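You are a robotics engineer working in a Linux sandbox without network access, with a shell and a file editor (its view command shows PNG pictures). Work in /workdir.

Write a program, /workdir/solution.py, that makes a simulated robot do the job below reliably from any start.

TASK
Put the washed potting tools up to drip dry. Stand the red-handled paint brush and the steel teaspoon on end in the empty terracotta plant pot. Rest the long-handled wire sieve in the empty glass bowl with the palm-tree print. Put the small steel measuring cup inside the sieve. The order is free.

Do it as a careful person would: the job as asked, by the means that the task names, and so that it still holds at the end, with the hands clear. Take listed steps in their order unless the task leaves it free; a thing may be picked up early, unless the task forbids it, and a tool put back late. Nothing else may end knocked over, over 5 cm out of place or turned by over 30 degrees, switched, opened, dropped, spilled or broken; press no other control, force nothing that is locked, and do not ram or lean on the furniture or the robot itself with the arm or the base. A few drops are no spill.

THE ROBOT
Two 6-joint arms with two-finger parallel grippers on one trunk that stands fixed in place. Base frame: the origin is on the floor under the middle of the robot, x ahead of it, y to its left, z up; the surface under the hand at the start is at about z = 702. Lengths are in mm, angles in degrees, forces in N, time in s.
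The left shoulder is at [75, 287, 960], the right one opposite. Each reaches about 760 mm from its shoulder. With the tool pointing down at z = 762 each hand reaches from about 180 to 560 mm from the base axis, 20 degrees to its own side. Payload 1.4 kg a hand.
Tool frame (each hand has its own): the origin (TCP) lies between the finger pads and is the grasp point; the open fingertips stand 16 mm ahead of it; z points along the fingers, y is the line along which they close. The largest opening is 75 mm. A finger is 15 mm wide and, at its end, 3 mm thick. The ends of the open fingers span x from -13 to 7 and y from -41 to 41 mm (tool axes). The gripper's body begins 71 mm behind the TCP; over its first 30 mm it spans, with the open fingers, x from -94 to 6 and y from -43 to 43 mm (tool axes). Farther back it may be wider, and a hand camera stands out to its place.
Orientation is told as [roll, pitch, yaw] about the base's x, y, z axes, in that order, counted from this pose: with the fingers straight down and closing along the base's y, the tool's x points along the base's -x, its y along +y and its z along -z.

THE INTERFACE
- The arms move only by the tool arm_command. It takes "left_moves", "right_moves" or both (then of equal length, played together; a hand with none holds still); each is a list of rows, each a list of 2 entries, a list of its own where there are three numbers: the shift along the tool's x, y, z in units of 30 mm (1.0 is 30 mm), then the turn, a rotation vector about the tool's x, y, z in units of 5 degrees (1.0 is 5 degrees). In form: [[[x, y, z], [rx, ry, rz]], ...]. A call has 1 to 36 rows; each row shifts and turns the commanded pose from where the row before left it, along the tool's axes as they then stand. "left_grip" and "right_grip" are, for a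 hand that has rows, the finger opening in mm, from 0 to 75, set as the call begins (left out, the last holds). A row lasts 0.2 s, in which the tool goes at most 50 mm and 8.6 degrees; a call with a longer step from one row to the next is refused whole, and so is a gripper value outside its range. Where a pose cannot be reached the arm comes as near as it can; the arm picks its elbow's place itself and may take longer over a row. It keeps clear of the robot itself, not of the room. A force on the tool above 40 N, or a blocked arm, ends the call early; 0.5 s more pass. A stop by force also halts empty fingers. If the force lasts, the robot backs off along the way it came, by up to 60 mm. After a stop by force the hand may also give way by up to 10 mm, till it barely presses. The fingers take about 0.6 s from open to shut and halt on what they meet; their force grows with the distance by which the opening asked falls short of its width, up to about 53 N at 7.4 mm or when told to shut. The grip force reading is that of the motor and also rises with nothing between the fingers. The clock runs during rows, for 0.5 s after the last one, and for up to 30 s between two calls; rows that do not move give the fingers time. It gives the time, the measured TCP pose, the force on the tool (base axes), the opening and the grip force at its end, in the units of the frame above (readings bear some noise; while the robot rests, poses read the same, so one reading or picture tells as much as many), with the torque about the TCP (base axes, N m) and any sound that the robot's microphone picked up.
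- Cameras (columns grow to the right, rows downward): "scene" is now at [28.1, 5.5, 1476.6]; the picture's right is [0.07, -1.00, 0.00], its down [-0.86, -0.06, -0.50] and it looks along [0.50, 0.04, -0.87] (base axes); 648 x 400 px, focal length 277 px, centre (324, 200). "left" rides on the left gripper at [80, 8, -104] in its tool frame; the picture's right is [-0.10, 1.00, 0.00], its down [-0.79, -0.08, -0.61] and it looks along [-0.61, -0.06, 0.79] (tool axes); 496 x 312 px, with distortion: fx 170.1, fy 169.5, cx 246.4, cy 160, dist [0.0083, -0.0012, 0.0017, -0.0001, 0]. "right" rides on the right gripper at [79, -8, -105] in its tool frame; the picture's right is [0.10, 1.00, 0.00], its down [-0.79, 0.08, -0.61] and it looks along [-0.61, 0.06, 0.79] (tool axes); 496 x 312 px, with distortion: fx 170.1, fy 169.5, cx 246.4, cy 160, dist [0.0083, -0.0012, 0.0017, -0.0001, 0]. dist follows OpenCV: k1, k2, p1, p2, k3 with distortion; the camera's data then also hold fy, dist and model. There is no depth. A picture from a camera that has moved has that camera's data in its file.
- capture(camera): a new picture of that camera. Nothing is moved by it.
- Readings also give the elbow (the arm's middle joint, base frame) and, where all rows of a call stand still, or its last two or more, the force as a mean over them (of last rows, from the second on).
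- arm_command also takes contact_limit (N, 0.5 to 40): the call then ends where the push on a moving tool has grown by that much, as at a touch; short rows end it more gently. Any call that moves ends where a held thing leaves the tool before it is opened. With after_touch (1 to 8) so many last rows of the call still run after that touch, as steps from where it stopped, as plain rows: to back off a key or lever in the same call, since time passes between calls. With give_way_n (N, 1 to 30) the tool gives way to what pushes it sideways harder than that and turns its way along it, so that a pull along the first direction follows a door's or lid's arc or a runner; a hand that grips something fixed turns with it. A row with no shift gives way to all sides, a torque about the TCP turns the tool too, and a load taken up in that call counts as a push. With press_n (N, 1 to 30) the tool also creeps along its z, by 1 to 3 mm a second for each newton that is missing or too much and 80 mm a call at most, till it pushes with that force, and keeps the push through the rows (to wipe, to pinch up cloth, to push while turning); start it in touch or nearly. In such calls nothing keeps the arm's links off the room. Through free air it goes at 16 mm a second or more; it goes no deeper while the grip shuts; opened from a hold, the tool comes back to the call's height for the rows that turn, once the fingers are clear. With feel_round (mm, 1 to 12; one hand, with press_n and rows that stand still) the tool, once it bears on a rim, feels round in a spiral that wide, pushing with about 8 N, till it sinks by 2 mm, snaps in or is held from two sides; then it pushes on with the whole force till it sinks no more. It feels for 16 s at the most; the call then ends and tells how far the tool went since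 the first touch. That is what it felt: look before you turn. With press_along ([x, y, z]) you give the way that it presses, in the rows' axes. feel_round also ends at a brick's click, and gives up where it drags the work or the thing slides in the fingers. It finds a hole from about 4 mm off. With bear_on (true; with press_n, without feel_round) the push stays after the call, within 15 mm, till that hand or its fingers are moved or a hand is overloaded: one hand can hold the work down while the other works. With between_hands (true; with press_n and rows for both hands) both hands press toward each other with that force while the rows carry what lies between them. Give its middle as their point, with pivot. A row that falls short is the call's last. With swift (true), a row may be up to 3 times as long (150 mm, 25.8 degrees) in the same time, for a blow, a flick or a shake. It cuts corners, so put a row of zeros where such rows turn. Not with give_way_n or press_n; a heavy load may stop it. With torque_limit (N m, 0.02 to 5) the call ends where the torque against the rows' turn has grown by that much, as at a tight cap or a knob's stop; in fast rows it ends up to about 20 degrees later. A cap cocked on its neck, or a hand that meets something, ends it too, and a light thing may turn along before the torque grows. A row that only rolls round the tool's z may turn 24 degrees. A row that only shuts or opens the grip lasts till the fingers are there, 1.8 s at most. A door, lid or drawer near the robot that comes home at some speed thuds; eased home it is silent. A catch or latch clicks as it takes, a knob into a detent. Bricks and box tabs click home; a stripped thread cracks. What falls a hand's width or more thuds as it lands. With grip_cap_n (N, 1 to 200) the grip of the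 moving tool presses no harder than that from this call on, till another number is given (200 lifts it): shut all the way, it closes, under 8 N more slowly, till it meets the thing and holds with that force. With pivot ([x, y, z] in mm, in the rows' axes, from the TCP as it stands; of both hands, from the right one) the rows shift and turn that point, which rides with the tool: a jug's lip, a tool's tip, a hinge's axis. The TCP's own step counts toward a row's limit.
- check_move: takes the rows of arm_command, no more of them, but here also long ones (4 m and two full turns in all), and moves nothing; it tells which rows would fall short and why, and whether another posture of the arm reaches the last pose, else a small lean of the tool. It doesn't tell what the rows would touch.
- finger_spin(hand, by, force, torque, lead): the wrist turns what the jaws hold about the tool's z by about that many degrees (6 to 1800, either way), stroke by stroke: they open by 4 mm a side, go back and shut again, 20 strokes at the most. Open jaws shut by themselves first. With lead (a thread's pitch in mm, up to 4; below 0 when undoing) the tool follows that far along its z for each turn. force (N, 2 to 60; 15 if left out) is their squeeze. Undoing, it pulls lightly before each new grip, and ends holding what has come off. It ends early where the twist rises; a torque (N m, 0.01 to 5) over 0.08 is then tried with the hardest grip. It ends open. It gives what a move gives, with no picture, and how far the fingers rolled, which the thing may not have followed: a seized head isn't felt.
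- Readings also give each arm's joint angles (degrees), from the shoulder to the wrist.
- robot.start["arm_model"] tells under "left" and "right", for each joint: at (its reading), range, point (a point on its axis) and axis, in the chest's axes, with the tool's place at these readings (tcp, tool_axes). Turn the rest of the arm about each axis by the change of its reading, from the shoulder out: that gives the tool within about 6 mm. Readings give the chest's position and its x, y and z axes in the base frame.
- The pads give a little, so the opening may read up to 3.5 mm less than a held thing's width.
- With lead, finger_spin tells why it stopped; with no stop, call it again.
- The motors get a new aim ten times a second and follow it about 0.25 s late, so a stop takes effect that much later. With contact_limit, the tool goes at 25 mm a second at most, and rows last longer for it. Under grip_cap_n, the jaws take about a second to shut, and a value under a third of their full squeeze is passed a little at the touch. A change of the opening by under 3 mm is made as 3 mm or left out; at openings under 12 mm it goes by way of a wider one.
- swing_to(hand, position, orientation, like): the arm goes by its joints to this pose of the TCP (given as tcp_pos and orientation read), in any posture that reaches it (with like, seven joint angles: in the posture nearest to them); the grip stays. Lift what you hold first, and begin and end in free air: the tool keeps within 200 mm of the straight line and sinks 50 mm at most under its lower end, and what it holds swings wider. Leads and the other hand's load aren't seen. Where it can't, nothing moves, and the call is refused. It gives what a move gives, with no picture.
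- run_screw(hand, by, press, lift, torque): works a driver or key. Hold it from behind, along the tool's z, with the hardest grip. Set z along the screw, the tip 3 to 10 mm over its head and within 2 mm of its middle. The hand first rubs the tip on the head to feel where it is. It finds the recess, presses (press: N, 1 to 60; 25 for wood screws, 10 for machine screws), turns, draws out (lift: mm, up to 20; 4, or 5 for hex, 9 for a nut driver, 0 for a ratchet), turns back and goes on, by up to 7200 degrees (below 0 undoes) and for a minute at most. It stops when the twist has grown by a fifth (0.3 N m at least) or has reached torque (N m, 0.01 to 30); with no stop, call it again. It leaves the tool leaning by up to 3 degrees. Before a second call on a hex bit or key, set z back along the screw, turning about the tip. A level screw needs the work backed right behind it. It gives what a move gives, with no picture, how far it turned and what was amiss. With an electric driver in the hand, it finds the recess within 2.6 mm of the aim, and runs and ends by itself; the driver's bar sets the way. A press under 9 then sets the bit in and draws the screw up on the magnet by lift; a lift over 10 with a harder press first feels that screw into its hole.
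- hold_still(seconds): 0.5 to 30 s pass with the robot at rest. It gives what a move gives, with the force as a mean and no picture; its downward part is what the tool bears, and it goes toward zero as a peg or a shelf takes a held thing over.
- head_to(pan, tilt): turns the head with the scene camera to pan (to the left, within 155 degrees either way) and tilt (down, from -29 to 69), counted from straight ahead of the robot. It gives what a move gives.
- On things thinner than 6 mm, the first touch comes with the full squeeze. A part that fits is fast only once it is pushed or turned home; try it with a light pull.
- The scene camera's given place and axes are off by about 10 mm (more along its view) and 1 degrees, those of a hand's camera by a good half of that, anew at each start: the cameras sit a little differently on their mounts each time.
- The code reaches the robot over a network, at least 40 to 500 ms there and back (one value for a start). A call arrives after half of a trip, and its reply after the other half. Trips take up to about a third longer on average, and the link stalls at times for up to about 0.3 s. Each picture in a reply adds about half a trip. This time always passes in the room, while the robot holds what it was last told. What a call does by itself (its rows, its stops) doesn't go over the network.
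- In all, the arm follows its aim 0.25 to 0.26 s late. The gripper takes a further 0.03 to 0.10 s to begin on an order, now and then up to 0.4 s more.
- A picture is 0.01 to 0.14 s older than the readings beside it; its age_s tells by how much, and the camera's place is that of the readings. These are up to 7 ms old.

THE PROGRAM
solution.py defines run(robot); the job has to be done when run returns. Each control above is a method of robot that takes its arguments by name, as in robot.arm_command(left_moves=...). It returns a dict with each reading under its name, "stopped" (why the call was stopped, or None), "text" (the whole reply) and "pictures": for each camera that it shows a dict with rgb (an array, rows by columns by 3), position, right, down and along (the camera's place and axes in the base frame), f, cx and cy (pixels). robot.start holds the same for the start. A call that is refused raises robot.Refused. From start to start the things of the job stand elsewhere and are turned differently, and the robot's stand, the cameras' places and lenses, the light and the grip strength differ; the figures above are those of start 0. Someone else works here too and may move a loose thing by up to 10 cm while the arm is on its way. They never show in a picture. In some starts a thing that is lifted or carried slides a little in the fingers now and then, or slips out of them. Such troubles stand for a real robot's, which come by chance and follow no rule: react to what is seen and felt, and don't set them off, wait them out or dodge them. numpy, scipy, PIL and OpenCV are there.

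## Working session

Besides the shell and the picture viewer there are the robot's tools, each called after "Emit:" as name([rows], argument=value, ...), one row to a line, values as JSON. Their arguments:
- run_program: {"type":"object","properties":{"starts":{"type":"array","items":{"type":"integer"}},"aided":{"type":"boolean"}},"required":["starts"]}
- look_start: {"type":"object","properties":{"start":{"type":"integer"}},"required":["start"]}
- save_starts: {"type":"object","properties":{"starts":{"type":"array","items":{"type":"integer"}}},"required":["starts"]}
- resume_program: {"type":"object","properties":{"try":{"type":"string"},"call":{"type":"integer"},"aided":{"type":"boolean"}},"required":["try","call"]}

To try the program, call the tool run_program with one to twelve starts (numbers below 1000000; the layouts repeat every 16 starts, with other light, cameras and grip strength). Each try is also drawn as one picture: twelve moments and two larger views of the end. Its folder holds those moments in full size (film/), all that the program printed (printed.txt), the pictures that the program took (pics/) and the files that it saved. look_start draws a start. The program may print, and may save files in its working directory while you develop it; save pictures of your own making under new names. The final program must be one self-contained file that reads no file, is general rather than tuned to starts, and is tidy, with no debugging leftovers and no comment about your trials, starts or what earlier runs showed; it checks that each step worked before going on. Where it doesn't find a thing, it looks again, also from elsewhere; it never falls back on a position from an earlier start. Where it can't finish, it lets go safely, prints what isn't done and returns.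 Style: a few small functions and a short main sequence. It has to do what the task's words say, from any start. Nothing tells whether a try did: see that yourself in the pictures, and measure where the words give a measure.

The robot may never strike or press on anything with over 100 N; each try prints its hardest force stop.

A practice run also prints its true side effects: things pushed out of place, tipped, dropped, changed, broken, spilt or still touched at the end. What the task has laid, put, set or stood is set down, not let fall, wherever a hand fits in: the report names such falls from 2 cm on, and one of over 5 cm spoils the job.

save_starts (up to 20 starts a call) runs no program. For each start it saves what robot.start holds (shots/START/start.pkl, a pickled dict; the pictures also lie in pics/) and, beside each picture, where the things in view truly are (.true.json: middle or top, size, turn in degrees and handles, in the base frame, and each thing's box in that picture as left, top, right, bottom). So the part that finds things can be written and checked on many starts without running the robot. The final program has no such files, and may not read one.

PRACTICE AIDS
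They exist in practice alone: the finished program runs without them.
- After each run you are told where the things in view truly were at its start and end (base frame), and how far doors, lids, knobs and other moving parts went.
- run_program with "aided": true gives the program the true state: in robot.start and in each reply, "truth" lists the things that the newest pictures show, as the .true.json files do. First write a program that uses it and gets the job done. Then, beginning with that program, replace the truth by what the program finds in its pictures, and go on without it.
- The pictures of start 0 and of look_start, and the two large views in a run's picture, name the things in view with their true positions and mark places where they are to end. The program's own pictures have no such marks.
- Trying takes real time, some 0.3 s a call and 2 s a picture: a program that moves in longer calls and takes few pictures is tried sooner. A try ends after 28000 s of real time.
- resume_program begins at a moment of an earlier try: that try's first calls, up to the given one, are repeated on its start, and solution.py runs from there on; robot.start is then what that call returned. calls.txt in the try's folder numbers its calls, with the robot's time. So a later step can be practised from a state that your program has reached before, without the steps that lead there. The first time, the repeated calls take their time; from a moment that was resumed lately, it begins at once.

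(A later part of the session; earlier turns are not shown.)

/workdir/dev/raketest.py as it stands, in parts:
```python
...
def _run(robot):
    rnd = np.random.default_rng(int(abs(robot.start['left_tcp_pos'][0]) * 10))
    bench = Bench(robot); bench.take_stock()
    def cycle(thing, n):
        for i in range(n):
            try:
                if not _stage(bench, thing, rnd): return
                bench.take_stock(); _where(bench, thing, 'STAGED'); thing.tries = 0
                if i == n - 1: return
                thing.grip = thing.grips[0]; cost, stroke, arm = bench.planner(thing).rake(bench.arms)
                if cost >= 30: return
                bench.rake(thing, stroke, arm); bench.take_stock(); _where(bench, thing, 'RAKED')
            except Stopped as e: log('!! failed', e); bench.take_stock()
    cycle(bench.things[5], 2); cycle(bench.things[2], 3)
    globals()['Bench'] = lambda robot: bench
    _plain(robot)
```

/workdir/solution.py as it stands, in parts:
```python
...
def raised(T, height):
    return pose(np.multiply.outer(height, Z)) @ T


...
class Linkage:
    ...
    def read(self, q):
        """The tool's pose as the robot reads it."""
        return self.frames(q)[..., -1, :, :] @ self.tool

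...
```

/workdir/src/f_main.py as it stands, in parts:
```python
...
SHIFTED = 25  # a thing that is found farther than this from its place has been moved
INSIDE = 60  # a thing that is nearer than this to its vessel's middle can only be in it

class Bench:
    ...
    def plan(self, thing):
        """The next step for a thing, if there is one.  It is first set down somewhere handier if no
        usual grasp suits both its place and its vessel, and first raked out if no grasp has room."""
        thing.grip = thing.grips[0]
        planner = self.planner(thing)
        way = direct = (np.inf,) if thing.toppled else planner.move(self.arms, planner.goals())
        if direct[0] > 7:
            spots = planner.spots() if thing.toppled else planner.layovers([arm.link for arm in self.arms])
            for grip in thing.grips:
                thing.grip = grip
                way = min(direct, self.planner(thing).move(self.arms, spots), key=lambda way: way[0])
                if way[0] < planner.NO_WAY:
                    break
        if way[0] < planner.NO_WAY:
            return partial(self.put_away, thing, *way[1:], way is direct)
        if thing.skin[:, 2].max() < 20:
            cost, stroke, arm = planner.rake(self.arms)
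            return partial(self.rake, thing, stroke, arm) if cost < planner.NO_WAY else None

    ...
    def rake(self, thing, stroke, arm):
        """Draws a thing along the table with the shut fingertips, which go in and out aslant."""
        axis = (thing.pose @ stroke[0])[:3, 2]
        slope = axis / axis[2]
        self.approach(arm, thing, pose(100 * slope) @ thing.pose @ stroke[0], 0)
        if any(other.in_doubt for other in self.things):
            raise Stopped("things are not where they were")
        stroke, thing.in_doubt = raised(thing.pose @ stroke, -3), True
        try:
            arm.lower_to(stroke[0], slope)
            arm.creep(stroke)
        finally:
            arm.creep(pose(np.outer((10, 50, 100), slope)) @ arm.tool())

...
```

```bash
cd /workdir && for s in 7 13; do echo "=== $s"; grep -nE '!! (STAG|RAK|fail|arm)|rake| F \[' runs/031_start$s/log.txt | cut -c1-170 | sed -E 's/ +/ /g; s/w0.0 in tool.*//; s/TRUE.*//' | awk '$2<175 || $1 ~ /:[0-9]+$/ {print}' | head -95; done
```

```text
=== 7
9: 33 87.9 !! STAGE brush gap 64 mid [ 411.7 -309.3 710.5] yaw -100 tilt 0 
10: 34 122.6 grip 0 -> 0.0 32.0 F [ 0.6 -0.5 -0.4] 
11: 35 126.3 . lag 0.6 z 820 F [ 2. -2. 0.] 
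14: 38 130.0 . lag 0.4 z 740 F [-2. -1. 3.] 
15: 39 131.4 . lag 0.4 z 727 F [-2. -1. -0.] 
16: 40 132.6 . lag 0.5 z 720 F [-3. -1. 4.] 
17: 41 133.7 . lag 2.5 z 720 F [-3. -1. 11.] 
19: 42 136.2 . lag 13.6 z 719 F [-10. -0. 17.] 
20: 43 140.1 . lag 0.7 z 806 F [ 1. -1. -4.] 
21: 44 144.1 . lag 0.6 z 1001 F [ 2. -0. -0.] 
22: 46 150.1 . lag 0.6 z 895 F [-1. -1. 1.] 
23: 48 154.2 . lag 0.7 z 893 F [-4. -0. -1.] 
24: 50 158.3 . lag 1.0 z 890 F [ 4. -0. 1.] 
25: 52 162.2 . lag 0.7 z 1002 F [ 0. 1. -3.] 
27: 53 162.2 !! STAGED brush pot 141 bowl 353 mid [ 369. -299.7 710.5] yaw -96 tilt 0 
28: 53 162.2 rake brush right cost 2.4 at [-72. 26.5 16. ] to [-65.6 -48.7 16. ] lean 0 cant 0 room 27 q [ 18. 44. 110. 27. 88. -64.]
29: 54 167.0 grip 0 -> 0.0 32.5 F [ 0.1 -0.9 -0.6] 
30: 55 173.8 . lag 0.6 z 823 F [-0. -1. 2.] 
33: 58 177.6 . lag 0.7 z 740 F [-1. -1. 2.] 
34: 59 178.9 . lag 0.6 z 725 F [-4. -1. 2.] 
35: 60 180.0 . lag 0.5 z 720 F [-3. -0. 2.] 
36: 61 181.1 . lag 1.1 z 719 F [-4. -2. 7.] 
38: 62 183.8 . lag 5.2 z 720 F [5. 1. 2.] 
39: 63 186.9 . lag 0.9 z 802 F [ 0. 0. -3.] 
40: 64 194.3 . lag 0.9 z 1001 F [ 3. -2. -1.] 
42: 66 200.4 . lag 0.7 z 896 F [1. 0. 2.] 
43: 68 204.5 . lag 0.8 z 893 F [ 1. -1. -0.] 
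44: 70 208.5 . lag 0.6 z 890 F [ 5. -2. 0.] 
45: 72 212.4 . lag 0.8 z 1003 F [ 0. -0. -0.] 
48: 73 212.4 !! RAKED brush pot 157 bowl 367 mid [ 352.2 -304.2 710.5] yaw -58 tilt 0 
49: 73 212.4 !! STAGE brush gap 44 mid [ 439.6 -289.9 710.5] yaw -103 tilt 0 
50: 74 217.5 grip 0 -> 0.0 32.1 F [ 0.5 0.8 -1.6] 
51: 75 224.7 . lag 0.7 z 818 F [ 4. -1. 0.] 
54: 78 228.4 . lag 0.9 z 742 F [-2. -0. 4.] 
55: 79 229.7 . lag 0.7 z 727 F [-2. -1. 2.] 
56: 80 230.8 . lag 0.7 z 721 F [-1. 0. 3.] 
57: 81 232.0 . lag 2.0 z 719 F [-6. 1. 17.] 
59: 82 234.0 !! arm_command stopped in row 7 (right hand): the force on the tool passed its limit at 42 N (the reading []
60: 83 237.5 . lag 1.6 z 817 F [ 0. -1. -2.] 
61: 83 237.5 !! failed stopped in row 7 (right hand): the force on the tool passed its limit at 42 N (the readings are from after the stop); the commanded pose is now the
62: 84 245.1 . lag 0.9 z 999 F [-2. 3. -3.] 
63: 86 251.2 . lag 0.7 z 893 F [ 3. -2. 1.] 
64: 88 255.3 . lag 1.2 z 891 F [-5. -1. -0.] 
65: 90 259.4 . lag 1.3 z 888 F [ 3. -1. -1.] 
66: 92 263.2 . lag 1.4 z 996 F [ 0. 2. -3.] 
70: 95 275.4 grip 29 -> 29.0 0.0 F [ 0.8 0. -1.7] 
74:103 291.1 grip 0 -> 6.1 59.2 F [-1.8 -0.8 3.9] w6.1 in tool [18.1 -0.2 28. ]
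77:106 294.6 . lag 0.9 z 791 F [ 2. 0. -3.] w6.1 in tool [17.7 -1.2 28.9]
82:110 305.7 . lag 1.7 z 974 F [2. 0. 0.] w6.1 in tool [23.7 2.1 25.2]
88:113 309.6 . lag 1.1 z 877 F [-4. -0. 1.] w6.1 in tool [20.1 3. 25.5]
89:114 311.5 . lag 1.3 z 837 F [-3. -0. 3.] w6.1 in tool [20.2 1.2 26.2]
90:115 312.8 . lag 1.3 z 825 F [-0. 0. 2.] w6.1 in tool [20.3 1.9 26.3]
91:116 314.0 . lag 1.0 z 819 F [ 1. -0. 3.] w6.1 in tool [19.9 1.3 26.9]
92:117 315.1 . lag 0.9 z 812 F [ 0. -1. 2.] w6.1 in tool [20.6 2.7 26.3]
94:119 317.2 grip 29 -> 29.1 0.1 F [-0.3 0.6 1.2] 
95:123 330.5 . lag 0.8 z 893 F [-11. -1. -2.] 
100:131 347.2 grip 49 -> 49.0 0.0 F [-0.1 -0.1 -0.1] 
104:139 360.7 grip 0 -> 25.6 58.9 F [ 1.2 -1.3 1.9] w25.6 in tool [-59. -3.7 50.6]
107:142 364.1 . lag 1.3 z 809 F [ 0. -0. -4.] w25.6 in tool [-58.5 -3.4 50.8]
112:145 370.3 . lag 1.2 z 876 F [ 2. -2. -0.] w25.5 in tool [-56.9 -1.9 55.5]
119:148 373.2 . lag 1.2 z 850 F [ 2. -1. -2.] w25.4 in tool [-53.4 -2.2 59. ]
120:149 375.0 . lag 2.7 z 836 F [ 4. -3. 0.] w25.4 in tool [-53.8 -1.4 59. ]
121:150 376.6 . lag 1.6 z 812 F [-1. 0. 0.] w25.4 in tool [-53.4 -2.7 58.1]
122:151 377.7 . lag 0.7 z 807 F [-4. 3. 1.] w25.4 in tool [-54. -2.4 57.7]
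123:152 378.8 . lag 1.4 z 806 F [-7. 5. 3.] w25.5 in tool [-54.3 -2.3 57.3]
125:154 380.9 grip 49 -> 49.4 0.1 F [-1.8 1.4 2.8] 
126:158 397.4 . lag 0.7 z 896 F [2. 1. 1.] w29.1 in tool [ -0.3 -39.8 144.3]
127:160 401.3 . lag 1.3 z 896 F [-4. -2. -0.] w29.1 in tool [-31.1 5.8 145.3]
128:162 405.2 . lag 1.3 z 888 F [6. 3. 0.] w29.1 in tool [ 10.5 52.3 133.2]
129:164 411.5 . lag 1.4 z 999 F [ 1. 0. -1.] w29.1 in tool [103.4 587.4 207.9]
134:166 417.9 grip 43 -> 43.2 0.1 F [ 1.4 -2. 0.2] 
138:174 433.2 grip 0 -> 19.2 59.2 F [-0.8 -0.2 1.3] w19.2 in tool [-47.9 -1.8 56.2]
141:177 436.0 . lag 1.0 z 795 F [-4. -0. -2.] w19.4 in tool [-35.2 -1.4 68.8]
146:180 445.6 . lag 1.3 z 941 F [-2. -1. -3.] w19.4 in tool [-37.2 1.1 67.7]
152:183 449.4 . lag 0.8 z 873 F [12. 5. -0.] w19.4 in tool [-37.1 2.2 68.5]
153:184 451.0 . lag 0.9 z 854 F [-3. -3. 0.] w19.4 in tool [-37.7 -0.4 67.6]
154:185 452.4 . lag 0.9 z 841 F [-10. -4. -1.] w19.4 in tool [-38.4 1.2 68. ]
155:186 453.7 . lag 1.0 z 831 F [-4. -1. 1.] w19.4 in tool [-38.9 0.7 67.6]
156:187 454.8 . lag 1.3 z 830 F [-0. 1. 0.] w19.4 in tool [-38.9 1.9 68.1]
158:189 456.8 grip 43 -> 43.4 0.1 F [-4.5 -2.4 1.1] 
166:201 494.2 grip 53 -> 53.4 0.0 F [ 2.1 -2.2 0.7] 
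170:210 512.0 grip 0 -> 23.0 59.1 F [-0.4 0.3 3.6] w23.0 in tool [32.7 -3.8 17.1]
174:213 514.8 . lag 1.0 z 765 F [ 0. 1. -4.] w23.0 in tool [31.5 -2.5 17.8]
179:217 531.2 . lag 1.5 z 1001 F [-3. 0. -1.] w22.8 in tool [36.6 3.7 13.5]
185:220 534.4 . lag 1.5 z 977 F [ 1. -1. 2.] w22.8 in tool [35.1 2.4 14. ]
186:221 537.5 . lag 1.6 z 882 F [-0. -1. 1.] w22.8 in tool [34.2 3.1 13.9]
187:222 538.8 . lag 1.6 z 869 F [-1. 0. 2.] w22.8 in tool [34.4 3.6 14.5]
188:223 539.9 . lag 1.6 z 860 F [-0. 1. 2.] w22.8 in tool [33.6 4.6 14.2]
189:224 541.0 . lag 1.8 z 856 F [-1. -0. 2.] w22.8 in tool [33.8 3.8 14.6]
191:226 543.0 grip 53 -> 52.6 0.2 F [-0.4 -0.2 2.1] 
=== 13
1: 10 27.0 . lag 0.8 z 896 F [-10. 2. -2.] 
2: 14 35.7 . lag 0.5 z 895 F [-6. 8. -2.] 
11: 33 81.0 !! STAGE brush gap 35 mid [ 504.8 -259.3 710.5] yaw 79 tilt 0 
12: 34 115.7 grip 0 -> 0.0 37.4 F [1.1 2.4 0.8] 
13: 36 125.8 . lag 1.3 z 823 F [1. 0. 1.] 
16: 39 129.8 . lag 1.2 z 736 F [-3. 4. 3.] 
17: 40 131.2 . lag 1.3 z 726 F [-4. 6. 4.] 
18: 41 132.3 . lag 1.6 z 721 F [-4. 6. 5.] 
19: 42 133.5 !! arm_command stopped in row 2 (left hand): the force on the tool passed its limit at 40 N (the readings []
20: 43 137.4 . lag 0.9 z 818 F [ 2. -3. -2.] 
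21: 43 137.4 !! failed stopped in row 2 (left hand): the force on the tool passed its limit at 40 N (the readings are from after the stop); the commanded pose is now the 
22: 45 148.0 . lag 1.4 z 1005 F [ 2. 0. -2.] 
23: 51 161.9 . lag 0.9 z 887 F [9. 2. 0.] 
25: 54 166.4 !! STAGE brush gap 37 mid [ 504.2 -258.9 710.5] yaw 79 tilt 0 
26: 55 171.1 grip 0 -> 0.0 0.1 F [ 1.4 0. -0.7] 
27: 56 178.9 !! arm_command None ['left hand out of reach, approached as far as the arm can: row 36 (row 36: the arm would meet the rob']
28: 56 178.9 !! failed the arm fell short
29: 58 187.4 . lag 0.8 z 998 F [ 2. 2. -0.] 
30: 59 187.4 !! STAGE teaspoon gap 43 mid [501. 30.9 709. ] yaw -101 tilt 0 
31: 60 197.3 grip 0 -> 0.0 0.1 F [ 2.2 0.6 -0.1] 
32: 61 203.3 . lag 0.6 z 822 F [-0. 2. 1.] 
35: 64 206.9 . lag 0.6 z 739 F [-4. 4. 3.] 
36: 65 208.1 . lag 0.5 z 729 F [-4. 1. 1.] 
37: 66 209.0 . lag 0.5 z 721 F [-3. 2. 2.] 
38: 67 210.0 . lag 0.4 z 719 F [-1. 0. 1.] 
40: 68 211.8 . lag 0.6 z 718 F [-7. 4. 4.] 
41: 69 214.9 . lag 1.5 z 807 F [ 5. -3. -2.] 
42: 70 221.5 . lag 0.8 z 999 F [3. 2. 1.] 
44: 72 229.0 . lag 1.1 z 889 F [-8. 5. -1.] 
45: 74 232.5 . lag 1.5 z 889 F [-5. 4. -1.] 
46: 76 236.0 . lag 1.1 z 884 F [ 3. -3. 1.] 
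47: 78 242.2 . lag 0.8 z 999 F [ 0. -1. -1.] 
49: 79 242.2 !! STAGED teaspoon pot 305 bowl 117 mid [498.5 26.2 709. ] yaw -107 tilt 0 
50: 79 242.2 rake teaspoon left cost 41.8 at [-48.6 7.9 17.6] to [-31. -64. 17.6] lean 30 cant -14 room 7 q [ 30. 54. 89. 10. 113. 66.]
53: 81 256.2 grip 29 -> 29.0 0.1 F [1. 0.7 0.2] 
56: 87 268.6 . lag 0.4 z 720 F [-8. 8. 2.] 
58: 89 271.1 grip 0 -> 4.5 54.3 F [-1.1 0.4 2.9] w4.5 in tool [-10.3 0.7 14.2]
61: 92 274.1 . lag 2.1 z 791 F [-4. 4. -2.] w4.5 in tool [-10.2 1.8 14.8]
66: 96 286.7 . lag 0.9 z 851 F [-8. 5. -1.] w4.5 in tool [-7.7 -1.9 15.4]
72: 99 289.9 . lag 0.8 z 749 F [ 6. -4. 0.] w4.2 in tool [-9. 0.5 14.2]
73:100 291.0 . lag 1.1 z 738 F [ 2. -2. -1.] w4.2 in tool [-9.2 1.4 15.5]
74:101 292.0 . lag 1.0 z 743 F [-3. 3. 2.] w4.2 in tool [-10.3 -0.8 15.2]
75:102 293.2 . lag 0.9 z 732 F [-3. 2. 2.] w4.2 in tool [-11. 0.7 13.9]
76:103 294.1 . lag 0.5 z 727 F [ 2. -2. 1.] w4.2 in tool [-9.6 -0.8 14.5]
78:105 295.9 grip 29 -> 29.1 0.0 F [ 1.3 -0.9 0.4] 
81:117 330.3 grip 29 -> 29.4 0.0 F [ 2.3 -1.7 1.3] 
85:125 344.0 grip 0 -> 6.4 54.3 F [ 1.2 -0.1 1.4] w6.4 in tool [21.3 0.8 18.1]
88:128 346.2 . lag 1.6 z 754 F [ 2. 1. -3.] w6.4 in tool [21.6 0.4 19.8]
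93:132 356.7 . lag 1.3 z 964 F [5. 2. 1.] w6.4 in tool [24.4 1.2 13.7]
99:135 360.3 . lag 0.9 z 859 F [-0. 1. 2.] w6.4 in tool [22.6 1.6 15.3]
100:136 361.7 . lag 0.9 z 834 F [4. 1. 1.] w6.4 in tool [22. 1.7 15.2]
101:137 362.9 . lag 0.7 z 822 F [0. 1. 2.] w6.4 in tool [22.4 2.2 14.6]
102:138 363.8 . lag 0.5 z 813 F [-4. 0. 3.] w6.4 in tool [21.8 1.6 15.4]
103:139 364.8 . lag 0.6 z 808 F [-6. -1. 3.] w6.4 in tool [21.4 1.5 16. ]
105:141 366.4 grip 29 -> 29.4 0.0 F [-2.7 -0.1 1.1] 
106:145 380.0 . lag 0.6 z 891 F [-10. -0. -2.] 
112:153 396.6 grip 49 -> 49.3 0.0 F [-0.2 -0.9 -0.5] 
116:161 410.2 grip 0 -> 25.4 53.6 F [0.2 0.1 1.4] w25.4 in tool [ 70.4 -3.4 -10.4]
119:164 413.0 . lag 1.8 z 798 F [-3. 0. -4.] w25.4 in tool [72.3 -2.6 -9.1]
124:168 422.6 . lag 1.7 z 791 F [ 7. -2. -3.] w25.4 in tool [ 75.4 0.1 -10.9]
130:171 424.8 . lag 1.5 z 792 F [ 6. -1. -2.] w25.4 in tool [ 75.2 -0.6 -10.7]
131:172 426.1 . lag 1.3 z 797 F [ 5. -2. -2.] w25.4 in tool [ 74.1 -0. -10.8]
132:173 427.3 . lag 1.0 z 791 F [2. 1. 0.] w25.4 in tool [ 73.3 -0.6 -10.6]
133:174 428.5 . lag 0.9 z 776 F [-0. -0. 1.] w25.4 in tool [ 73.3 -1.7 -11. ]
134:175 429.4 . lag 0.8 z 770 F [-0. 1. 1.] w25.4 in tool [ 72.6 -1.2 -11.5]
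136:177 431.1 grip 49 -> 48.5 0.1 F [ 0.8 -0.1 0.6] 
138:181 443.7 . lag 1.0 z 890 F [-9. 1. -1.] 
139:185 451.1 . lag 0.9 z 884 F [ 9. -1. 0.] 
142:189 459.7 grip 49 -> 48.5 0.1 F [1.9 0.9 1.4] 
146:197 474.0 grip 0 -> 25.4 53.7 F [-0.4 1.1 1.8] w25.4 in tool [-69.4 0.2 43.1]
149:200 476.8 . lag 1.7 z 808 F [-0. 0. -4.] w25.4 in tool [-69.2 -1. 43.9]
154:203 484.1 . lag 2.0 z 887 F [-6. 3. -2.] w25.4 in tool [-63.4 -4.1 43. ]
160:206 486.4 . lag 0.9 z 860 F [-10. 3. -2.] w25.4 in tool [-64.5 -6.4 43.9]
161:207 488.2 . lag 0.8 z 830 F [0. 0. 0.] w25.4 in tool [-64.5 -6.1 42.7]
162:208 489.4 . lag 1.1 z 815 F [ 5. -2. 0.] w25.4 in tool [-65. -4.9 43.6]
163:209 490.3 . lag 1.0 z 806 F [-5. 1. -0.] w25.4 in tool [-65.4 -5.3 43.3]
164:210 491.3 . lag 0.5 z 806 F [-2. 1. 1.] w25.4 in tool [-65.8 -5.8 42.7]
166:212 493.0 grip 49 -> 49.4 0.0 F [-5.8 2.2 0.1] 
171:224 528.2 grip 43 -> 43.4 0.1 F [-0.5 0.2 0. ] 
175:232 542.4 grip 0 -> 19.4 54.1 F [0.6 0.3 2. ] w19.4 in tool [-44. 0.7 58. ]
178:235 544.6 . lag 1.4 z 794 F [-1. -1. -4.] w19.4 in tool [-44.7 2.4 59.1]
183:238 552.6 . lag 6.8 z 916 F [-8. -4. -2.] w19.4 in tool [-40.8 4.7 55.7]
189:241 555.6 . lag 1.2 z 889 F [-11. -7. -3.] w19.4 in tool [-41. 3.1 55.3]
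190:242 557.4 . lag 0.9 z 835 F [12. 7. -1.] w19.4 in tool [-41.4 1.6 57.1]
191:243 558.4 . lag 1.8 z 832 F [ 7. 3. -1.] w19.4 in tool [-42.3 0.1 56.3]
192:244 559.3 . lag 1.5 z 826 F [ 7. 3. -1.] w19.4 in tool [-42.4 1.1 56.3]
193:245 560.3 . lag 1.0 z 823 F [6. 4. 0.] w19.4 in tool [-41.9 0. 56.5]
195:247 562.0 grip 43 -> 43.4 0.0 F [-1.2 -0.9 -2.5] 
203:259 598.8 grip 53 -> 53.4 0.1 F [ 0.3 -0.4 0.5] 
207:267 610.3 grip 0 -> 23.4 53.8 F [-1.3 0.4 1.3] w23.4 in tool [32. 0.7 16.9]
210:270 612.5 . lag 1.7 z 762 F [-1. -0. -3.] w23.4 in tool [31.6 -0.1 17.2]
215:274 624.8 . lag 1.1 z 1013 F [-8. -2. -3.] w22.1 in tool [33.5 -0.7 10.2]
221:277 627.5 . lag 1.2 z 976 F [-0. -1. 2.] w22.1 in tool [33.6 0.5 12. ]
222:278 630.5 . lag 1.3 z 879 F [-2. -0. 2.] w22.1 in tool [32.4 0.8 12.7]
223:279 631.6 . lag 1.1 z 867 F [ 0. -0. 2.] w22.1 in tool [32.4 -0.5 13.4]
```

```bash
cd /workdir && python - <<'E'
import re
p='src/f_main.py'; s=open(p).read()
s=s.replace("if thing.skin[:, 2].max() < 20:","if thing.skin[:, 2].max() < FLAT:")
s=s.replace("INSIDE = 60  #","FLAT = 15  # a thing that is lower than this may be raked along the table\nINSIDE = 60  #")
s=s.replace("stroke, thing.in_doubt = raised(thing.pose @ stroke, -3), True","stroke, thing.in_doubt = raised(thing.pose @ stroke, 1), True")
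s=s.replace('"""Draws a thing along the table with the shut fingertips, which go in and out aslant."""','"""Draws a thing along with the shut fingertips, just over the table; they go in and out aslant."""')
open(p,'w').write(s)
p='dev/raketest.py'; s=open(p).read()
s=s.replace("cycle(bench.things[5], 2); cycle(bench.things[2], 3)","cycle(bench.things[2], 3)")
open(p,'w').write(s)
E
./build.sh dev && cat dev/raketest.py >> solution.py && python -m py_compile solution.py; awk 'length>120{print FILENAME": "FNR": "length}' src/*.py
```

```text
1366 solution.py
```

Emit:
run_program(starts=[5,1,10,14], aided=true)

```text
start 5: the program ran to its end; ended at 937 s after 346 calls; force stops 0; side effects: none; picture: runs/032_start5/film.png
truly, at the start (base frame, mm): paint brush middle [433.0, -215.0, 710.0], turned -103.0 degrees; clay plant pot middle [646.0, -289.0, 759.0], turned -172.0 degrees; teaspoon middle [519.0, -17.0, 709.0], turned 103.0 degrees; sieve middle [504.0, 245.0, 748.0], turned -5.0 degrees; medium palm-print bowl middle [670.0, 0.0, 742.0], turned -90.0 degrees; measuring cup middle [389.0, 17.0, 728.0], turned -85.0 degrees; flour scoop middle [420.0, -500.0, 723.0], turned -90.0 degrees; wooden spoon middle [520.0, -500.0, 710.0], turned -90.0 degrees; small nursery pot middle [430.0, -730.0, 744.0], turned -90.0 degrees
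truly, at the end (base frame, mm): paint brush middle [683.0, -293.0, 808.0], turned 178.0 degrees; clay plant pot middle [646.0, -289.0, 759.0], turned -172.0 degrees; teaspoon middle [675.0, -282.0, 775.0], turned -161.0 degrees; sieve middle [378.0, 337.0, 715.0], turned 179.0 degrees; medium palm-print bowl middle [671.0, 0.0, 742.0], turned -90.0 degrees; measuring cup middle [389.0, 17.0, 728.0], turned -85.0 degrees; flour scoop middle [420.0, -500.0, 723.0], turned -90.0 degrees; wooden spoon middle [520.0, -500.0, 710.0], turned -90.0 degrees; small nursery pot middle [430.0, -730.0, 744.0], turned -90.0 degrees
truly, parts that move: left table drawer slides from 0 (shut) to 300 (open) mm: 0 at the start, 0 to 0 on the way, 0 at the end; right table drawer slides from 0 (shut) to 300 (open) mm: 0 at the start, 0 to 0 on the way, 0 at the end; kitchen scale tare button slides from 0 (shut) to 2 (open) mm: -0 at the start, -0 to -0 on the way, -0 at the end
Not done: the sieve is not seen in the glass bowl.
Not done: the measuring cup is not seen in the sieve.

start 1: the program ran to its end; ended at 534 s after 197 calls; force stops 0; side effects: none; picture: runs/032_start1/film.png
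truly, at the start (base frame, mm): paint brush middle [340.0, -254.0, 710.0], turned 110.0 degrees; clay plant pot middle [497.0, -283.0, 759.0], turned 5.0 degrees; teaspoon middle [447.0, -49.0, 709.0], turned 85.0 degrees; sieve middle [389.0, 197.0, 748.0], turned -171.0 degrees; medium palm-print bowl middle [570.0, -50.0, 742.0], turned -90.0 degrees; measuring cup middle [302.0, -24.0, 728.0], turned -83.0 degrees
truly, at the end (base frame, mm): paint brush middle [524.0, -311.0, 805.0], turned 134.0 degrees; clay plant pot middle [497.0, -283.0, 759.0], turned 6.0 degrees; teaspoon middle [504.0, -44.0, 709.0], turned 120.0 degrees; sieve middle [532.0, 0.0, 777.0], turned 127.0 degrees; medium palm-print bowl middle [570.0, -50.0, 742.0], turned -90.0 degrees; measuring cup middle [616.0, -23.0, 778.0], turned 25.0 degrees; flour scoop middle [320.0, -550.0, 723.0], turned -90.0 degrees; wooden spoon middle [420.0, -550.0, 710.0], turned -90.0 degrees; small nursery pot middle [330.0, -780.0, 744.0], turned -90.0 degrees
truly, parts that move: left table drawer slides from 0 (shut) to 300 (open) mm: 0 at the start, 0 to 0 on the way, 0 at the end; right table drawer slides from 0 (shut) to 300 (open) mm: 0 at the start, 0 to 0 on the way, 0 at the end; kitchen scale tare button slides from 0 (shut) to 2 (open) mm: -0 at the start, -0 to -0 on the way, -0 at the end
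A step failed: the measuring cup is not where it was
Not done: the teaspoon is not seen in the plant pot.

start 10: the program ran to its end; ended at 918 s after 370 calls; force stops 0; side effects: none; picture: runs/032_start10/film.png
truly, at the start (base frame, mm): paint brush middle [343.0, -230.0, 710.0], turned -93.0 degrees; clay plant pot middle [548.0, -229.0, 759.0], turned 123.0 degrees; teaspoon middle [486.0, 1.0, 709.0], turned -82.0 degrees; sieve middle [550.0, 230.0, 748.0], turned 0.0 degrees; medium palm-print bowl middle [620.0, 0.0, 742.0], turned -90.0 degrees; measuring cup middle [380.0, 8.0, 728.0], turned -90.0 degrees
truly, at the end (base frame, mm): paint brush middle [578.0, -245.0, 808.0], turned 152.0 degrees; clay plant pot middle [548.0, -229.0, 759.0], turned 123.0 degrees; teaspoon middle [574.0, -245.0, 774.0], turned 141.0 degrees; sieve middle [567.0, 35.0, 777.0], turned 147.0 degrees; medium palm-print bowl middle [620.0, 0.0, 742.0], turned -90.0 degrees; measuring cup middle [570.0, -24.0, 775.0], turned -152.0 degrees; flour scoop middle [370.0, -500.0, 723.0], turned -90.0 degrees; wooden spoon middle [470.0, -500.0, 710.0], turned -90.0 degrees; small nursery pot middle [380.0, -730.0, 744.0], turned -90.0 degrees
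truly, parts that move: left table drawer slides from 0 (shut) to 300 (open) mm: 0 at the start, 0 to 0 on the way, 0 at the end; right table drawer slides from 0 (shut) to 300 (open) mm: 0 at the start, 0 to 0 on the way, 0 at the end; kitchen scale tare button slides from 0 (shut) to 2 (open) mm: -0 at the start, -0 to -0 on the way, -0 at the end
A step failed: the fingers did not take the teaspoon properly
A step failed: the fingers did not take the teaspoon properly

start 14: the program ran to its end; ended at 974 s after 361 calls; force stops 0; side effects: none; picture: runs/032_start14/film.png
truly, at the start (base frame, mm): paint brush middle [351.0, -162.0, 710.0], turned 102.0 degrees; clay plant pot middle [487.0, -125.0, 759.0], turned -91.0 degrees; teaspoon middle [420.0, 70.0, 709.0], turned -90.0 degrees; sieve middle [392.0, 349.0, 748.0], turned 79.0 degrees; medium palm-print bowl middle [570.0, 50.0, 742.0], turned -90.0 degrees; measuring cup middle [323.0, 59.0, 728.0], turned -68.0 degrees; left table drawer middle [455.0, 207.0, 597.0], slid to 0.0 (shut 0.0, open 300.0)
truly, at the end (base frame, mm): paint brush middle [524.0, -129.0, 806.0], turned 174.0 degrees; clay plant pot middle [487.0, -125.0, 759.0], turned -91.0 degrees; sieve middle [541.0, 184.0, 776.0], turned 101.0 degrees; medium palm-print bowl middle [552.0, 122.0, 742.0], turned -94.0 degrees; measuring cup middle [518.0, 85.0, 777.0], turned -132.0 degrees; flour scoop middle [320.0, -450.0, 723.0], turned -90.0 degrees; small nursery pot middle [330.0, -680.0, 744.0], turned -90.0 degrees; wooden spoon middle [420.0, -450.0, 710.0], turned -90.0 degrees; kitchen scale tare button middle [549.0, -480.0, 721.0], slid to -0.0 (shut 0.0, open 2.0)
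truly, parts that move: left table drawer slides from 0 (shut) to 300 (open) mm: 0 at the start, 0 to 0 on the way, 0 at the end; kitchen scale tare button slides from 0 (shut) to 2 (open) mm: -0 at the start, -0 to -0 on the way, -0 at the end; right table drawer slides from 0 (shut) to 300 (open) mm: 0 at the start, 0 to 0 on the way, 0 at the end
```

```bash
cd /workdir && for s in 5 1; do echo "=== $s"; grep -nE '!!|rake|plan |end |grip ' runs/032_start$s/log.txt | cut -c1-200 | sed -E 's/ +/ /g' | head -70; done
```

```text
=== 5
9: 33 90.8 !! STAGE teaspoon gap 16 mid [576.6 3.7 709. ] yaw 103 tilt 0 TRUE d[67. 15.8 0. ] yaw 103.0 tilt 0 foot [702.0, 716.0]
10: 34 125.5 grip 0 -> 0.0 42.6 F [ 1.4 1.2 -0.2] w0.0 in tool [ 156.9 -555.2 278.1]
23: 45 155.5 !! missing teaspoon -0.00/1.00
25: 53 178.5 !! STAGED teaspoon pot 305 bowl 87 mid [573.1 16. 709. ] yaw 137 tilt 0 TRUE d[-0.4 2.1 0. ] yaw 138.0 tilt 18 foot [698.0, 721.0] vessels [[646.0, -289.0, 759.0], [670.0, 0.0, 742.0]
26: 53 178.5 rake teaspoon right cost 8.5 at [13.9 -2.5 15.6] to [ 8.1 72.2 15.6] lean 45 cant -38 room 17 q [ 42. 67. 73. -7. 110. -45.]
27: 54 184.4 grip 0 -> 0.0 44.6 F [ 2.3 -2. 1.3] w0.0 in tool [143.6 557.8 330.9]
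40: 65 216.0 !! missing teaspoon -0.02/1.00
47: 73 239.2 !! RAKED teaspoon pot 259 bowl 167 mid [504.9 -61.1 709. ] yaw 133 tilt 0 TRUE d[-1.6 -1.1 0. ] yaw 131.0 tilt 13 foot [699.0, 720.0] vessels [[646.0, -289.0, 759.0], [670.0, 0.0, 742.0]
48: 73 239.2 !! STAGE teaspoon gap 19 mid [580.3 7.6 709. ] yaw 132 tilt 0 TRUE d[73.7 67.6 0. ] yaw 131.0 tilt 13 foot [699.0, 720.0]
49: 74 243.5 grip 0 -> 0.0 42.4 F [2.3 1.4 0.8] w0.0 in tool [ 201.4 -583.9 275.6]
62: 85 275.2 !! missing teaspoon -0.00/1.00
68: 93 297.8 !! STAGED teaspoon pot 301 bowl 95 mid [565.2 9.3 709. ] yaw 118 tilt 0 TRUE d[-0.4 1.4 0. ] yaw 120.0 tilt 18 foot [698.0, 721.0] vessels [[646.0, -289.0, 759.0], [670.0, 0.0, 742.0]
69: 93 297.8 rake teaspoon left cost 6.6 at [16.6 -9.1 15.4] to [10.8 65.6 15.4] lean 30 cant 30 room 11 q [ 37. 70. 61. 20. 104. -60.]
70: 94 303.0 grip 0 -> 0.0 42.4 F [1.5 0.9 1.1] w0.0 in tool [ 107.3 -586.7 272.1]
83:106 335.0 !! missing teaspoon -0.00/1.00
89:114 357.9 !! RAKED teaspoon pot 297 bowl 164 mid [496.7 -22.3 709. ] yaw 121 tilt 0 TRUE d[-1.9 -1.3 0. ] yaw 119.0 tilt 13 foot [699.0, 720.0] vessels [[646.0, -289.0, 759.0], [670.0, 0.0, 742.0]
90:114 357.9 !! STAGE teaspoon gap 25 mid [563.7 17.5 709. ] yaw 121 tilt 0 TRUE d[65.1 38.6 0. ] yaw 119.0 tilt 13 foot [699.0, 720.0]
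91:115 362.8 grip 0 -> 0.0 42.0 F [3.6 1.3 1.7] w0.0 in tool [ 172.4 -554.4 273. ]
104:126 392.8 !! missing teaspoon -0.00/1.00
110:134 416.0 !! STAGED teaspoon pot 324 bowl 116 mid [543.9 29.3 709. ] yaw 160 tilt 0 TRUE d[-2.7 2.3 0. ] yaw 161.0 tilt 18 foot [698.0, 721.0] vessels [[646.0, -289.0, 759.0], [670.0, 0.0, 742.
111:135 416.0 plan teaspoon right cost 38.8 grasp x18 tilt -30 cant -8 cam +1 q [ 40. 68. 59. 25. 114. 50.] -> [ 16. 73. 46. 49. 137. -99.] [ 635.5 -312.3 774.1]
112:135 416.0 plan teaspoon left cost 15.5 grasp x18 tilt -30 cant -8 cam +1 q [ 33. 61. 75. 13. 102. 11.] -> [ 34. 61. 74. 14. 73. -41.] [511.1 -39. 702. ]
113:136 426.6 grip 29 -> 29.0 0.0 F [1.2 1.4 1.2] 
117:144 443.6 grip 0 -> 4.3 56.9 F [-1.4 1.7 3.2] w4.3 in tool [-10.4 0.4 16.4]
139:160 469.9 grip 29 -> 29.3 0.0 F [-2.7 1. 1.8] 
145:172 504.5 plan teaspoon right cost 2.9 grasp x-29 tilt 30 cant -0 cam +1 q [15. 74. 55. 46. 63. 91.] -> [ 1. 47. 93. -17. 84. -9.] [ 663.4 -276.1 780.4]
146:173 509.9 grip 29 -> 29.0 0.0 F [ 2.5 -2. 2.1] 
152:181 526.7 grip 0 -> 6.7 56.3 F [-2. -0.2 0.8] w6.7 in tool [20.8 -1.2 21.9]
174:197 556.2 grip 29 -> 28.8 0.0 F [0. 0.3 2.2] 
175:200 564.3 !! missing teaspoon 0.01/1.00
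179:208 584.5 plan sieve left cost inf grasp x130 tilt 49 cant -8 cam -1 q [ 3. 41. 110. -20. 79. -2.] -> [22. 82. 23. 23. 94. 18.] [653.5 -2.1 728.4]
180:208 584.5 plan sieve left cost 6.2 grasp x131 tilt 20 cant 0 cam -1 q [ 6. 58. 65. 39. 88. 1.] -> [-13. 25. 124. 32. 102. 107.] [425.6 246.6 702.3]
181:209 588.9 grip 49 -> 49.2 0.0 F [ 0.7 -0.9 0.1] 
186:217 603.8 grip 0 -> 25.4 56.7 F [0.1 0. 2. ] w25.4 in tool [67.6 1.5 1.7]
206:233 630.9 grip 49 -> 48.5 0.1 F [-0.1 0.2 2.5] 
207:236 638.3 !! missing sieve 0.00/1.00
208:236 638.3 !! missing teaspoon 0.09/1.00
225:281 773.5 plan brush right cost 3.0 grasp x-32 tilt 0 cant 0 cam +1 q [ 25. 50. 95. 31. 93. -56.] -> [ -1. 45. 105. -48. 92. 7.] [ 673.6 -305.1 820.7]
226:282 777.9 grip 53 -> 52.8 0.1 F [ 2.1 -1.9 0. ] 
230:290 793.9 grip 0 -> 22.1 56.8 F [-1.4 0. 3.7] w22.1 in tool [34. -0.2 8.1]
251:306 824.4 grip 53 -> 53.0 0.0 F [-3.4 0.9 1.4] 
252:309 832.8 !! missing brush 0.01/1.00
253:309 832.8 !! missing teaspoon 0.02/1.00
260:346 936.8 end brush [683.0, -293.0, 808.0] tilt 59 [707.0, 909.0]
261:346 936.8 end plant pot [646.0, -289.0, 759.0] tilt 0 [702.0, 817.0]
262:346 936.8 end teaspoon [675.0, -282.0, 775.0] tilt 69 [706.0, 843.0]
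263:346 936.8 end measuring cup [389.0, 17.0, 728.0] tilt 0 [702.0, 754.0]
264:346 936.8 end sieve [378.0, 337.0, 715.0] tilt 64 [525.0, 905.0]
265:346 936.8 end glass bowl [671.0, 0.0, 742.0] tilt 0 [702.0, 783.0]
=== 1
10: 33 83.5 !! STAGE teaspoon gap 11 mid [483. -43.7 709. ] yaw 106 tilt 0 TRUE d[43. 4.7 0. ] yaw 85.0 tilt 0 foot [702.0, 716.0]
11: 34 117.1 grip 0 -> 0.0 39.1 F [ 1.5 -0.8 0.9] w0.0 in tool [193. 463.6 279.3]
24: 45 144.0 !! missing teaspoon 0.00/1.00
30: 53 164.7 !! STAGED teaspoon pot 235 bowl 83 mid [479.8 -45. 709. ] yaw 117 tilt 0 TRUE d[-0.2 2.5 0. ] yaw 119.0 tilt 18 foot [698.0, 721.0] vessels [[497.0, -283.0, 759.0], [570.0, -50.0, 742.
31: 53 164.7 rake teaspoon right cost 7.8 at [13.9 -2.5 15.6] to [ 8.1 72.2 15.6] lean 45 cant -38 room 13 q [ 43. 58. 94. -5. 120. -25.]
32: 54 169.4 grip 0 -> 0.0 39.0 F [ 2.3 -2. 0.8] w0.0 in tool [177. 494.7 276.2]
45: 65 197.5 !! missing teaspoon -0.01/1.00
52: 73 218.4 !! RAKED teaspoon pot 239 bowl 66 mid [496.9 -41.2 709. ] yaw 119 tilt 0 TRUE d[-0.1 2.2 0. ] yaw 121.0 tilt 18 foot [698.0, 721.0] vessels [[497.0, -283.0, 759.0], [570.0, -50.0, 742.0
53: 73 218.4 !! no staging teaspoon
54: 74 218.4 plan teaspoon left cost inf grasp x-40 tilt 49 cant -8 cam -1 q [ 45. 89. 23. 87. 108. 117.] -> [ 65. 115. 23. -87. 138. -49.] [ 522.5 -277.5 774.1]
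55: 74 218.4 plan teaspoon left cost inf grasp x-40 tilt 49 cant -8 cam -1 q [ 45. 89. 23. 87. 108. 117.] -> [ 47. 54. 104. -28. 116. 35.] [497.8 -43. 702. ]
56: 74 218.4 plan teaspoon left cost inf grasp x-74 tilt 49 cant -8 cam -1 q [ 46. 89. 23. 87. 108. 117.] -> [ 51. 51. 111. -30. 118. 38.] [497.8 -43. 702. ]
57: 74 218.4 plan teaspoon left cost inf grasp x35 tilt 49 cant -8 cam -1 q [ 43. 89. 23. 87. 110. 117.] -> [ 41. 61. 87. -20. 111. 30.] [497.8 -43. 702. ]
58: 74 218.4 rake teaspoon right cost 37.1 at [ 47.5 -23.8 18.8] to [36.8 51.3 18.8] lean 15 cant -7 room 11 q [ 42. 67. 65. 38. 99. -109.]
59: 74 218.4 plan sieve left cost 11.6 grasp x138 tilt 0 cant 0 cam +1 q [ 22. 22. 130. 18. 91. 34.] -> [ 31. 62. 50. 60. 87. -20.] [567. -50.5 728.1]
60: 74 218.4 plan sieve left cost 15.4 grasp x138 tilt 0 cant 0 cam +1 q [ 22. 22. 130. 18. 91. 34.] -> [ -1. 28. 120. 24. 84. -58.] [453.8 205.9 702.3]
61: 75 243.4 grip 49 -> 49.0 0.2 F [0.4 0. 1.3] 
65: 83 255.8 grip 0 -> 25.4 54.4 F [ 0.5 -0.6 2.2] w25.4 in tool [-76.7 -2. 31. ]
85: 98 276.5 grip 49 -> 49.3 0.1 F [ 2.3 -1.8 1. ] 
91:109 306.5 plan teaspoon left cost inf grasp x-40 tilt 49 cant -8 cam -1 q [ 44. 89. 23. 87. 107. 117.] -> [ 65. 115. 23. -87. 138. -49.] [ 522.5 -277.5 774.1]
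92:109 306.5 plan teaspoon left cost inf grasp x-40 tilt 49 cant -8 cam -1 q [ 44. 89. 23. 87. 107. 117.] -> [ 47. 54. 104. -27. 116. 35.] [501.3 -43.1 702. ]
93:109 306.5 plan teaspoon left cost inf grasp x-74 tilt 49 cant -8 cam -1 q [ 45. 89. 23. 87. 106. 117.] -> [ 50. 51. 110. -30. 118. 38.] [501.3 -43.1 702. ]
94:109 306.5 plan teaspoon left cost inf grasp x35 tilt 49 cant -8 cam -1 q [ 43. 89. 23. 87. 108. 117.] -> [ 41. 62. 86. -19. 111. 30.] [501.3 -43.1 702. ]
95:109 306.5 rake teaspoon right cost 66.6 at [ 7.4 -2.1 15.6] to [ 1.6 72.5 15.6] lean 45 cant -38 room 2 q [ 35. 54. 107. -24. 92. -58.]
96:109 306.5 plan measuring cup left cost 8.8 grasp x104 tilt 10 cant -8 cam -1 q [ 57. 55. 74. 40. 77. -23.] -> [ 28. 62. 47. 41. 113. 86.] [586.1 -38. 750.1]
97:109 306.5 plan measuring cup left cost 11.8 grasp x104 tilt 10 cant 0 cam -1 q [ 59. 52. 80. 34. 84. -20.] -> [40. 48. 88. 31. 95. 42.] [288.5 18.7 702. ]
98:110 328.2 grip 43 -> 43.4 0.0 F [1.8 0.4 0.3] 
101:113 335.8 !! shift measuring cup 121
102:114 337.9 grip 43 -> 43.4 0.0 F [-2.3 2.3 0.5] 
103:117 347.5 !! missing measuring cup 0.01/1.00
105:125 369.1 plan teaspoon left cost inf grasp x-40 tilt 49 cant -8 cam -1 q [ 44. 89. 23. 87. 107. 117.] -> [ 65. 115. 23. -87. 138. -49.] [ 522.5 -277.5 774.1]
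106:125 369.1 plan teaspoon left cost inf grasp x-40 tilt 49 cant -8 cam -1 q [ 44. 89. 23. 87. 107. 117.] -> [ 47. 54. 104. -27. 116. 35.] [501.3 -43.1 702. ]
107:125 369.1 plan teaspoon left cost inf grasp x-74 tilt 49 cant -8 cam -1 q [ 45. 89. 23. 87. 106. 117.] -> [ 50. 51. 110. -30. 118. 38.] [501.3 -43.1 702. ]
108:125 369.1 plan teaspoon left cost inf grasp x35 tilt 49 cant -8 cam -1 q [ 43. 89. 23. 87. 108. 117.] -> [ 41. 62. 86. -19. 111. 30.] [501.3 -43.1 702. ]
109:125 369.1 rake teaspoon left cost 70.2 at [-19.4 -10. 18.4] to [-1.3 61.6 18.4] lean 30 cant 26 room 1 q [ 48. 73. 56. 25. 111. -72.]
110:125 369.1 plan measuring cup right cost 8.9 grasp x103 tilt 30 cant 0 cam -1 q [ 42. 61. 66. 68. 117. 114.] -> [27. 68. 44. 17. 95. -1.] [588.6 -40.1 750.8]
111:125 369.1 plan measuring cup right cost 12.1 grasp x110 tilt 10 cant -0 cam +1 q [ 45. 61. 67. 58. 98. -66.] -> [53. 64. 61. 56. 79. 92.] [371.4 69.6 702. ]
112:126 386.5 grip 43 -> 43.4 0.2 F [ 0.1 -0.6 0.8] 
117:134 400.4 grip 0 -> 19.5 54.1 F [-3.3 -4.3 1.3] w19.5 in tool [64.1 1.5 -9.7]
137:150 425.4 grip 43 -> 42.5 0.0 F [-4.6 -2.1 0.4] 
139:153 434.9 !! missing measuring cup 0.01/1.00
145:161 455.2 plan teaspoon left cost inf grasp x-40 tilt 49 cant -8 cam -1 q [ 44. 89. 23. 87. 107. 117.] -> [ 65. 115. 23. -87. 138. -49.] [ 522.5 -277.5 774.1]
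146:161 455.2 plan teaspoon left cost inf grasp x-40 tilt 49 cant -8 cam -1 q [ 44. 89. 23. 87. 107. 117.] -> [ 47. 54. 104. -27. 116. 35.] [501.3 -43.1 702. ]
147:161 455.2 plan teaspoon left cost inf grasp x-74 tilt 49 cant -8 cam -1 q [ 45. 89. 23. 87. 106. 117.] -> [ 50. 51. 110. -30. 118. 38.] [501.3 -43.1 702. ]
148:161 455.2 plan teaspoon left cost inf grasp x35 tilt 49 cant -8 cam -1 q [ 43. 89. 23. 87. 108. 117.] -> [ 41. 62. 86. -19. 111. 30.] [501.3 -43.1 702. ]
149:161 455.2 rake teaspoon right cost 62.2 at [ 7. -3.2 13.4] to [ 1.2 71.5 13.4] lean 45 cant -45 room 2 q [ 36. 56. 110. -29. 93. -88.]
150:161 455.2 plan brush right cost 2.8 grasp x-32 tilt 0 cant 0 cam +1 q [ -5. 37. 124. 20. 89. 63.] -> [ 11. 29. 136. -51. 134. 24.] [ 511.9 -318.1 820.7]
151:162 472.5 grip 53 -> 53.6 0.0 F [ 1.8 -1.8 0.2] 
155:170 484.0 grip 0 -> 22.3 54.3 F [-2. 0.5 1.2] w22.3 in tool [34.2 0.9 8.2]
175:186 508.1 grip 53 -> 53.0 0.0 F [-0.5 0.1 0.6] 
176:189 515.6 !! missing brush 0.02/1.00
181:197 533.6 plan teaspoon left cost inf grasp x-40 tilt 49 cant -8 cam -1 q [ 44. 89. 23. 87. 107. 117.] -> [ 64. 116. 23. -87. 129. -35.] [ 522.2 -286.6 774.1]
182:197 533.6 plan teaspoon left cost inf grasp x-40 tilt 49 cant -8 cam -1 q [ 44. 89. 23. 87. 107. 117.] -> [ 47. 54. 104. -27. 116. 35.] [501.3 -43.1 702. ]
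183:197 533.6 plan teaspoon left cost inf grasp x-74 tilt 49 cant -8 cam -1 q [ 45. 89. 23. 87. 106. 117.] -> [ 50. 51. 110. -30. 118. 38.] [501.3 -43.1 702. ]
184:197 533.6 plan teaspoon left cost inf grasp x35 tilt 49 cant -8 cam -1 q [ 43. 89. 23. 87. 108. 117.] -> [ 41. 62. 86. -19. 111. 30.] [501.3 -43.1 702. ]
185:197 533.6 rake teaspoon right cost 62.2 at [ 7. -3.2 13.4] to [ 1.2 71.5 13.4] lean 45 cant -45 room 2 q [ 36. 56. 110. -29. 93. -88.]
186:197 533.6 end brush [524.0, -311.0, 805.0] tilt 59 [707.0, 904.0]
187:197 533.6 end plant pot [497.0, -283.0, 759.0] tilt 0 [702.0, 817.0]
188:197 533.6 end teaspoon [504.0, -44.0, 709.0] tilt 18 [698.0, 721.0]
189:197 533.6 end measuring cup [616.0, -23.0, 778.0] tilt 16 [729.0, 826.0]
190:197 533.6 end sieve [532.0, 0.0, 777.0] tilt 3 [720.0, 833.0]
191:197 533.6 end glass bowl [570.0, -50.0, 742.0] tilt 0 [702.0, 783.0]
```

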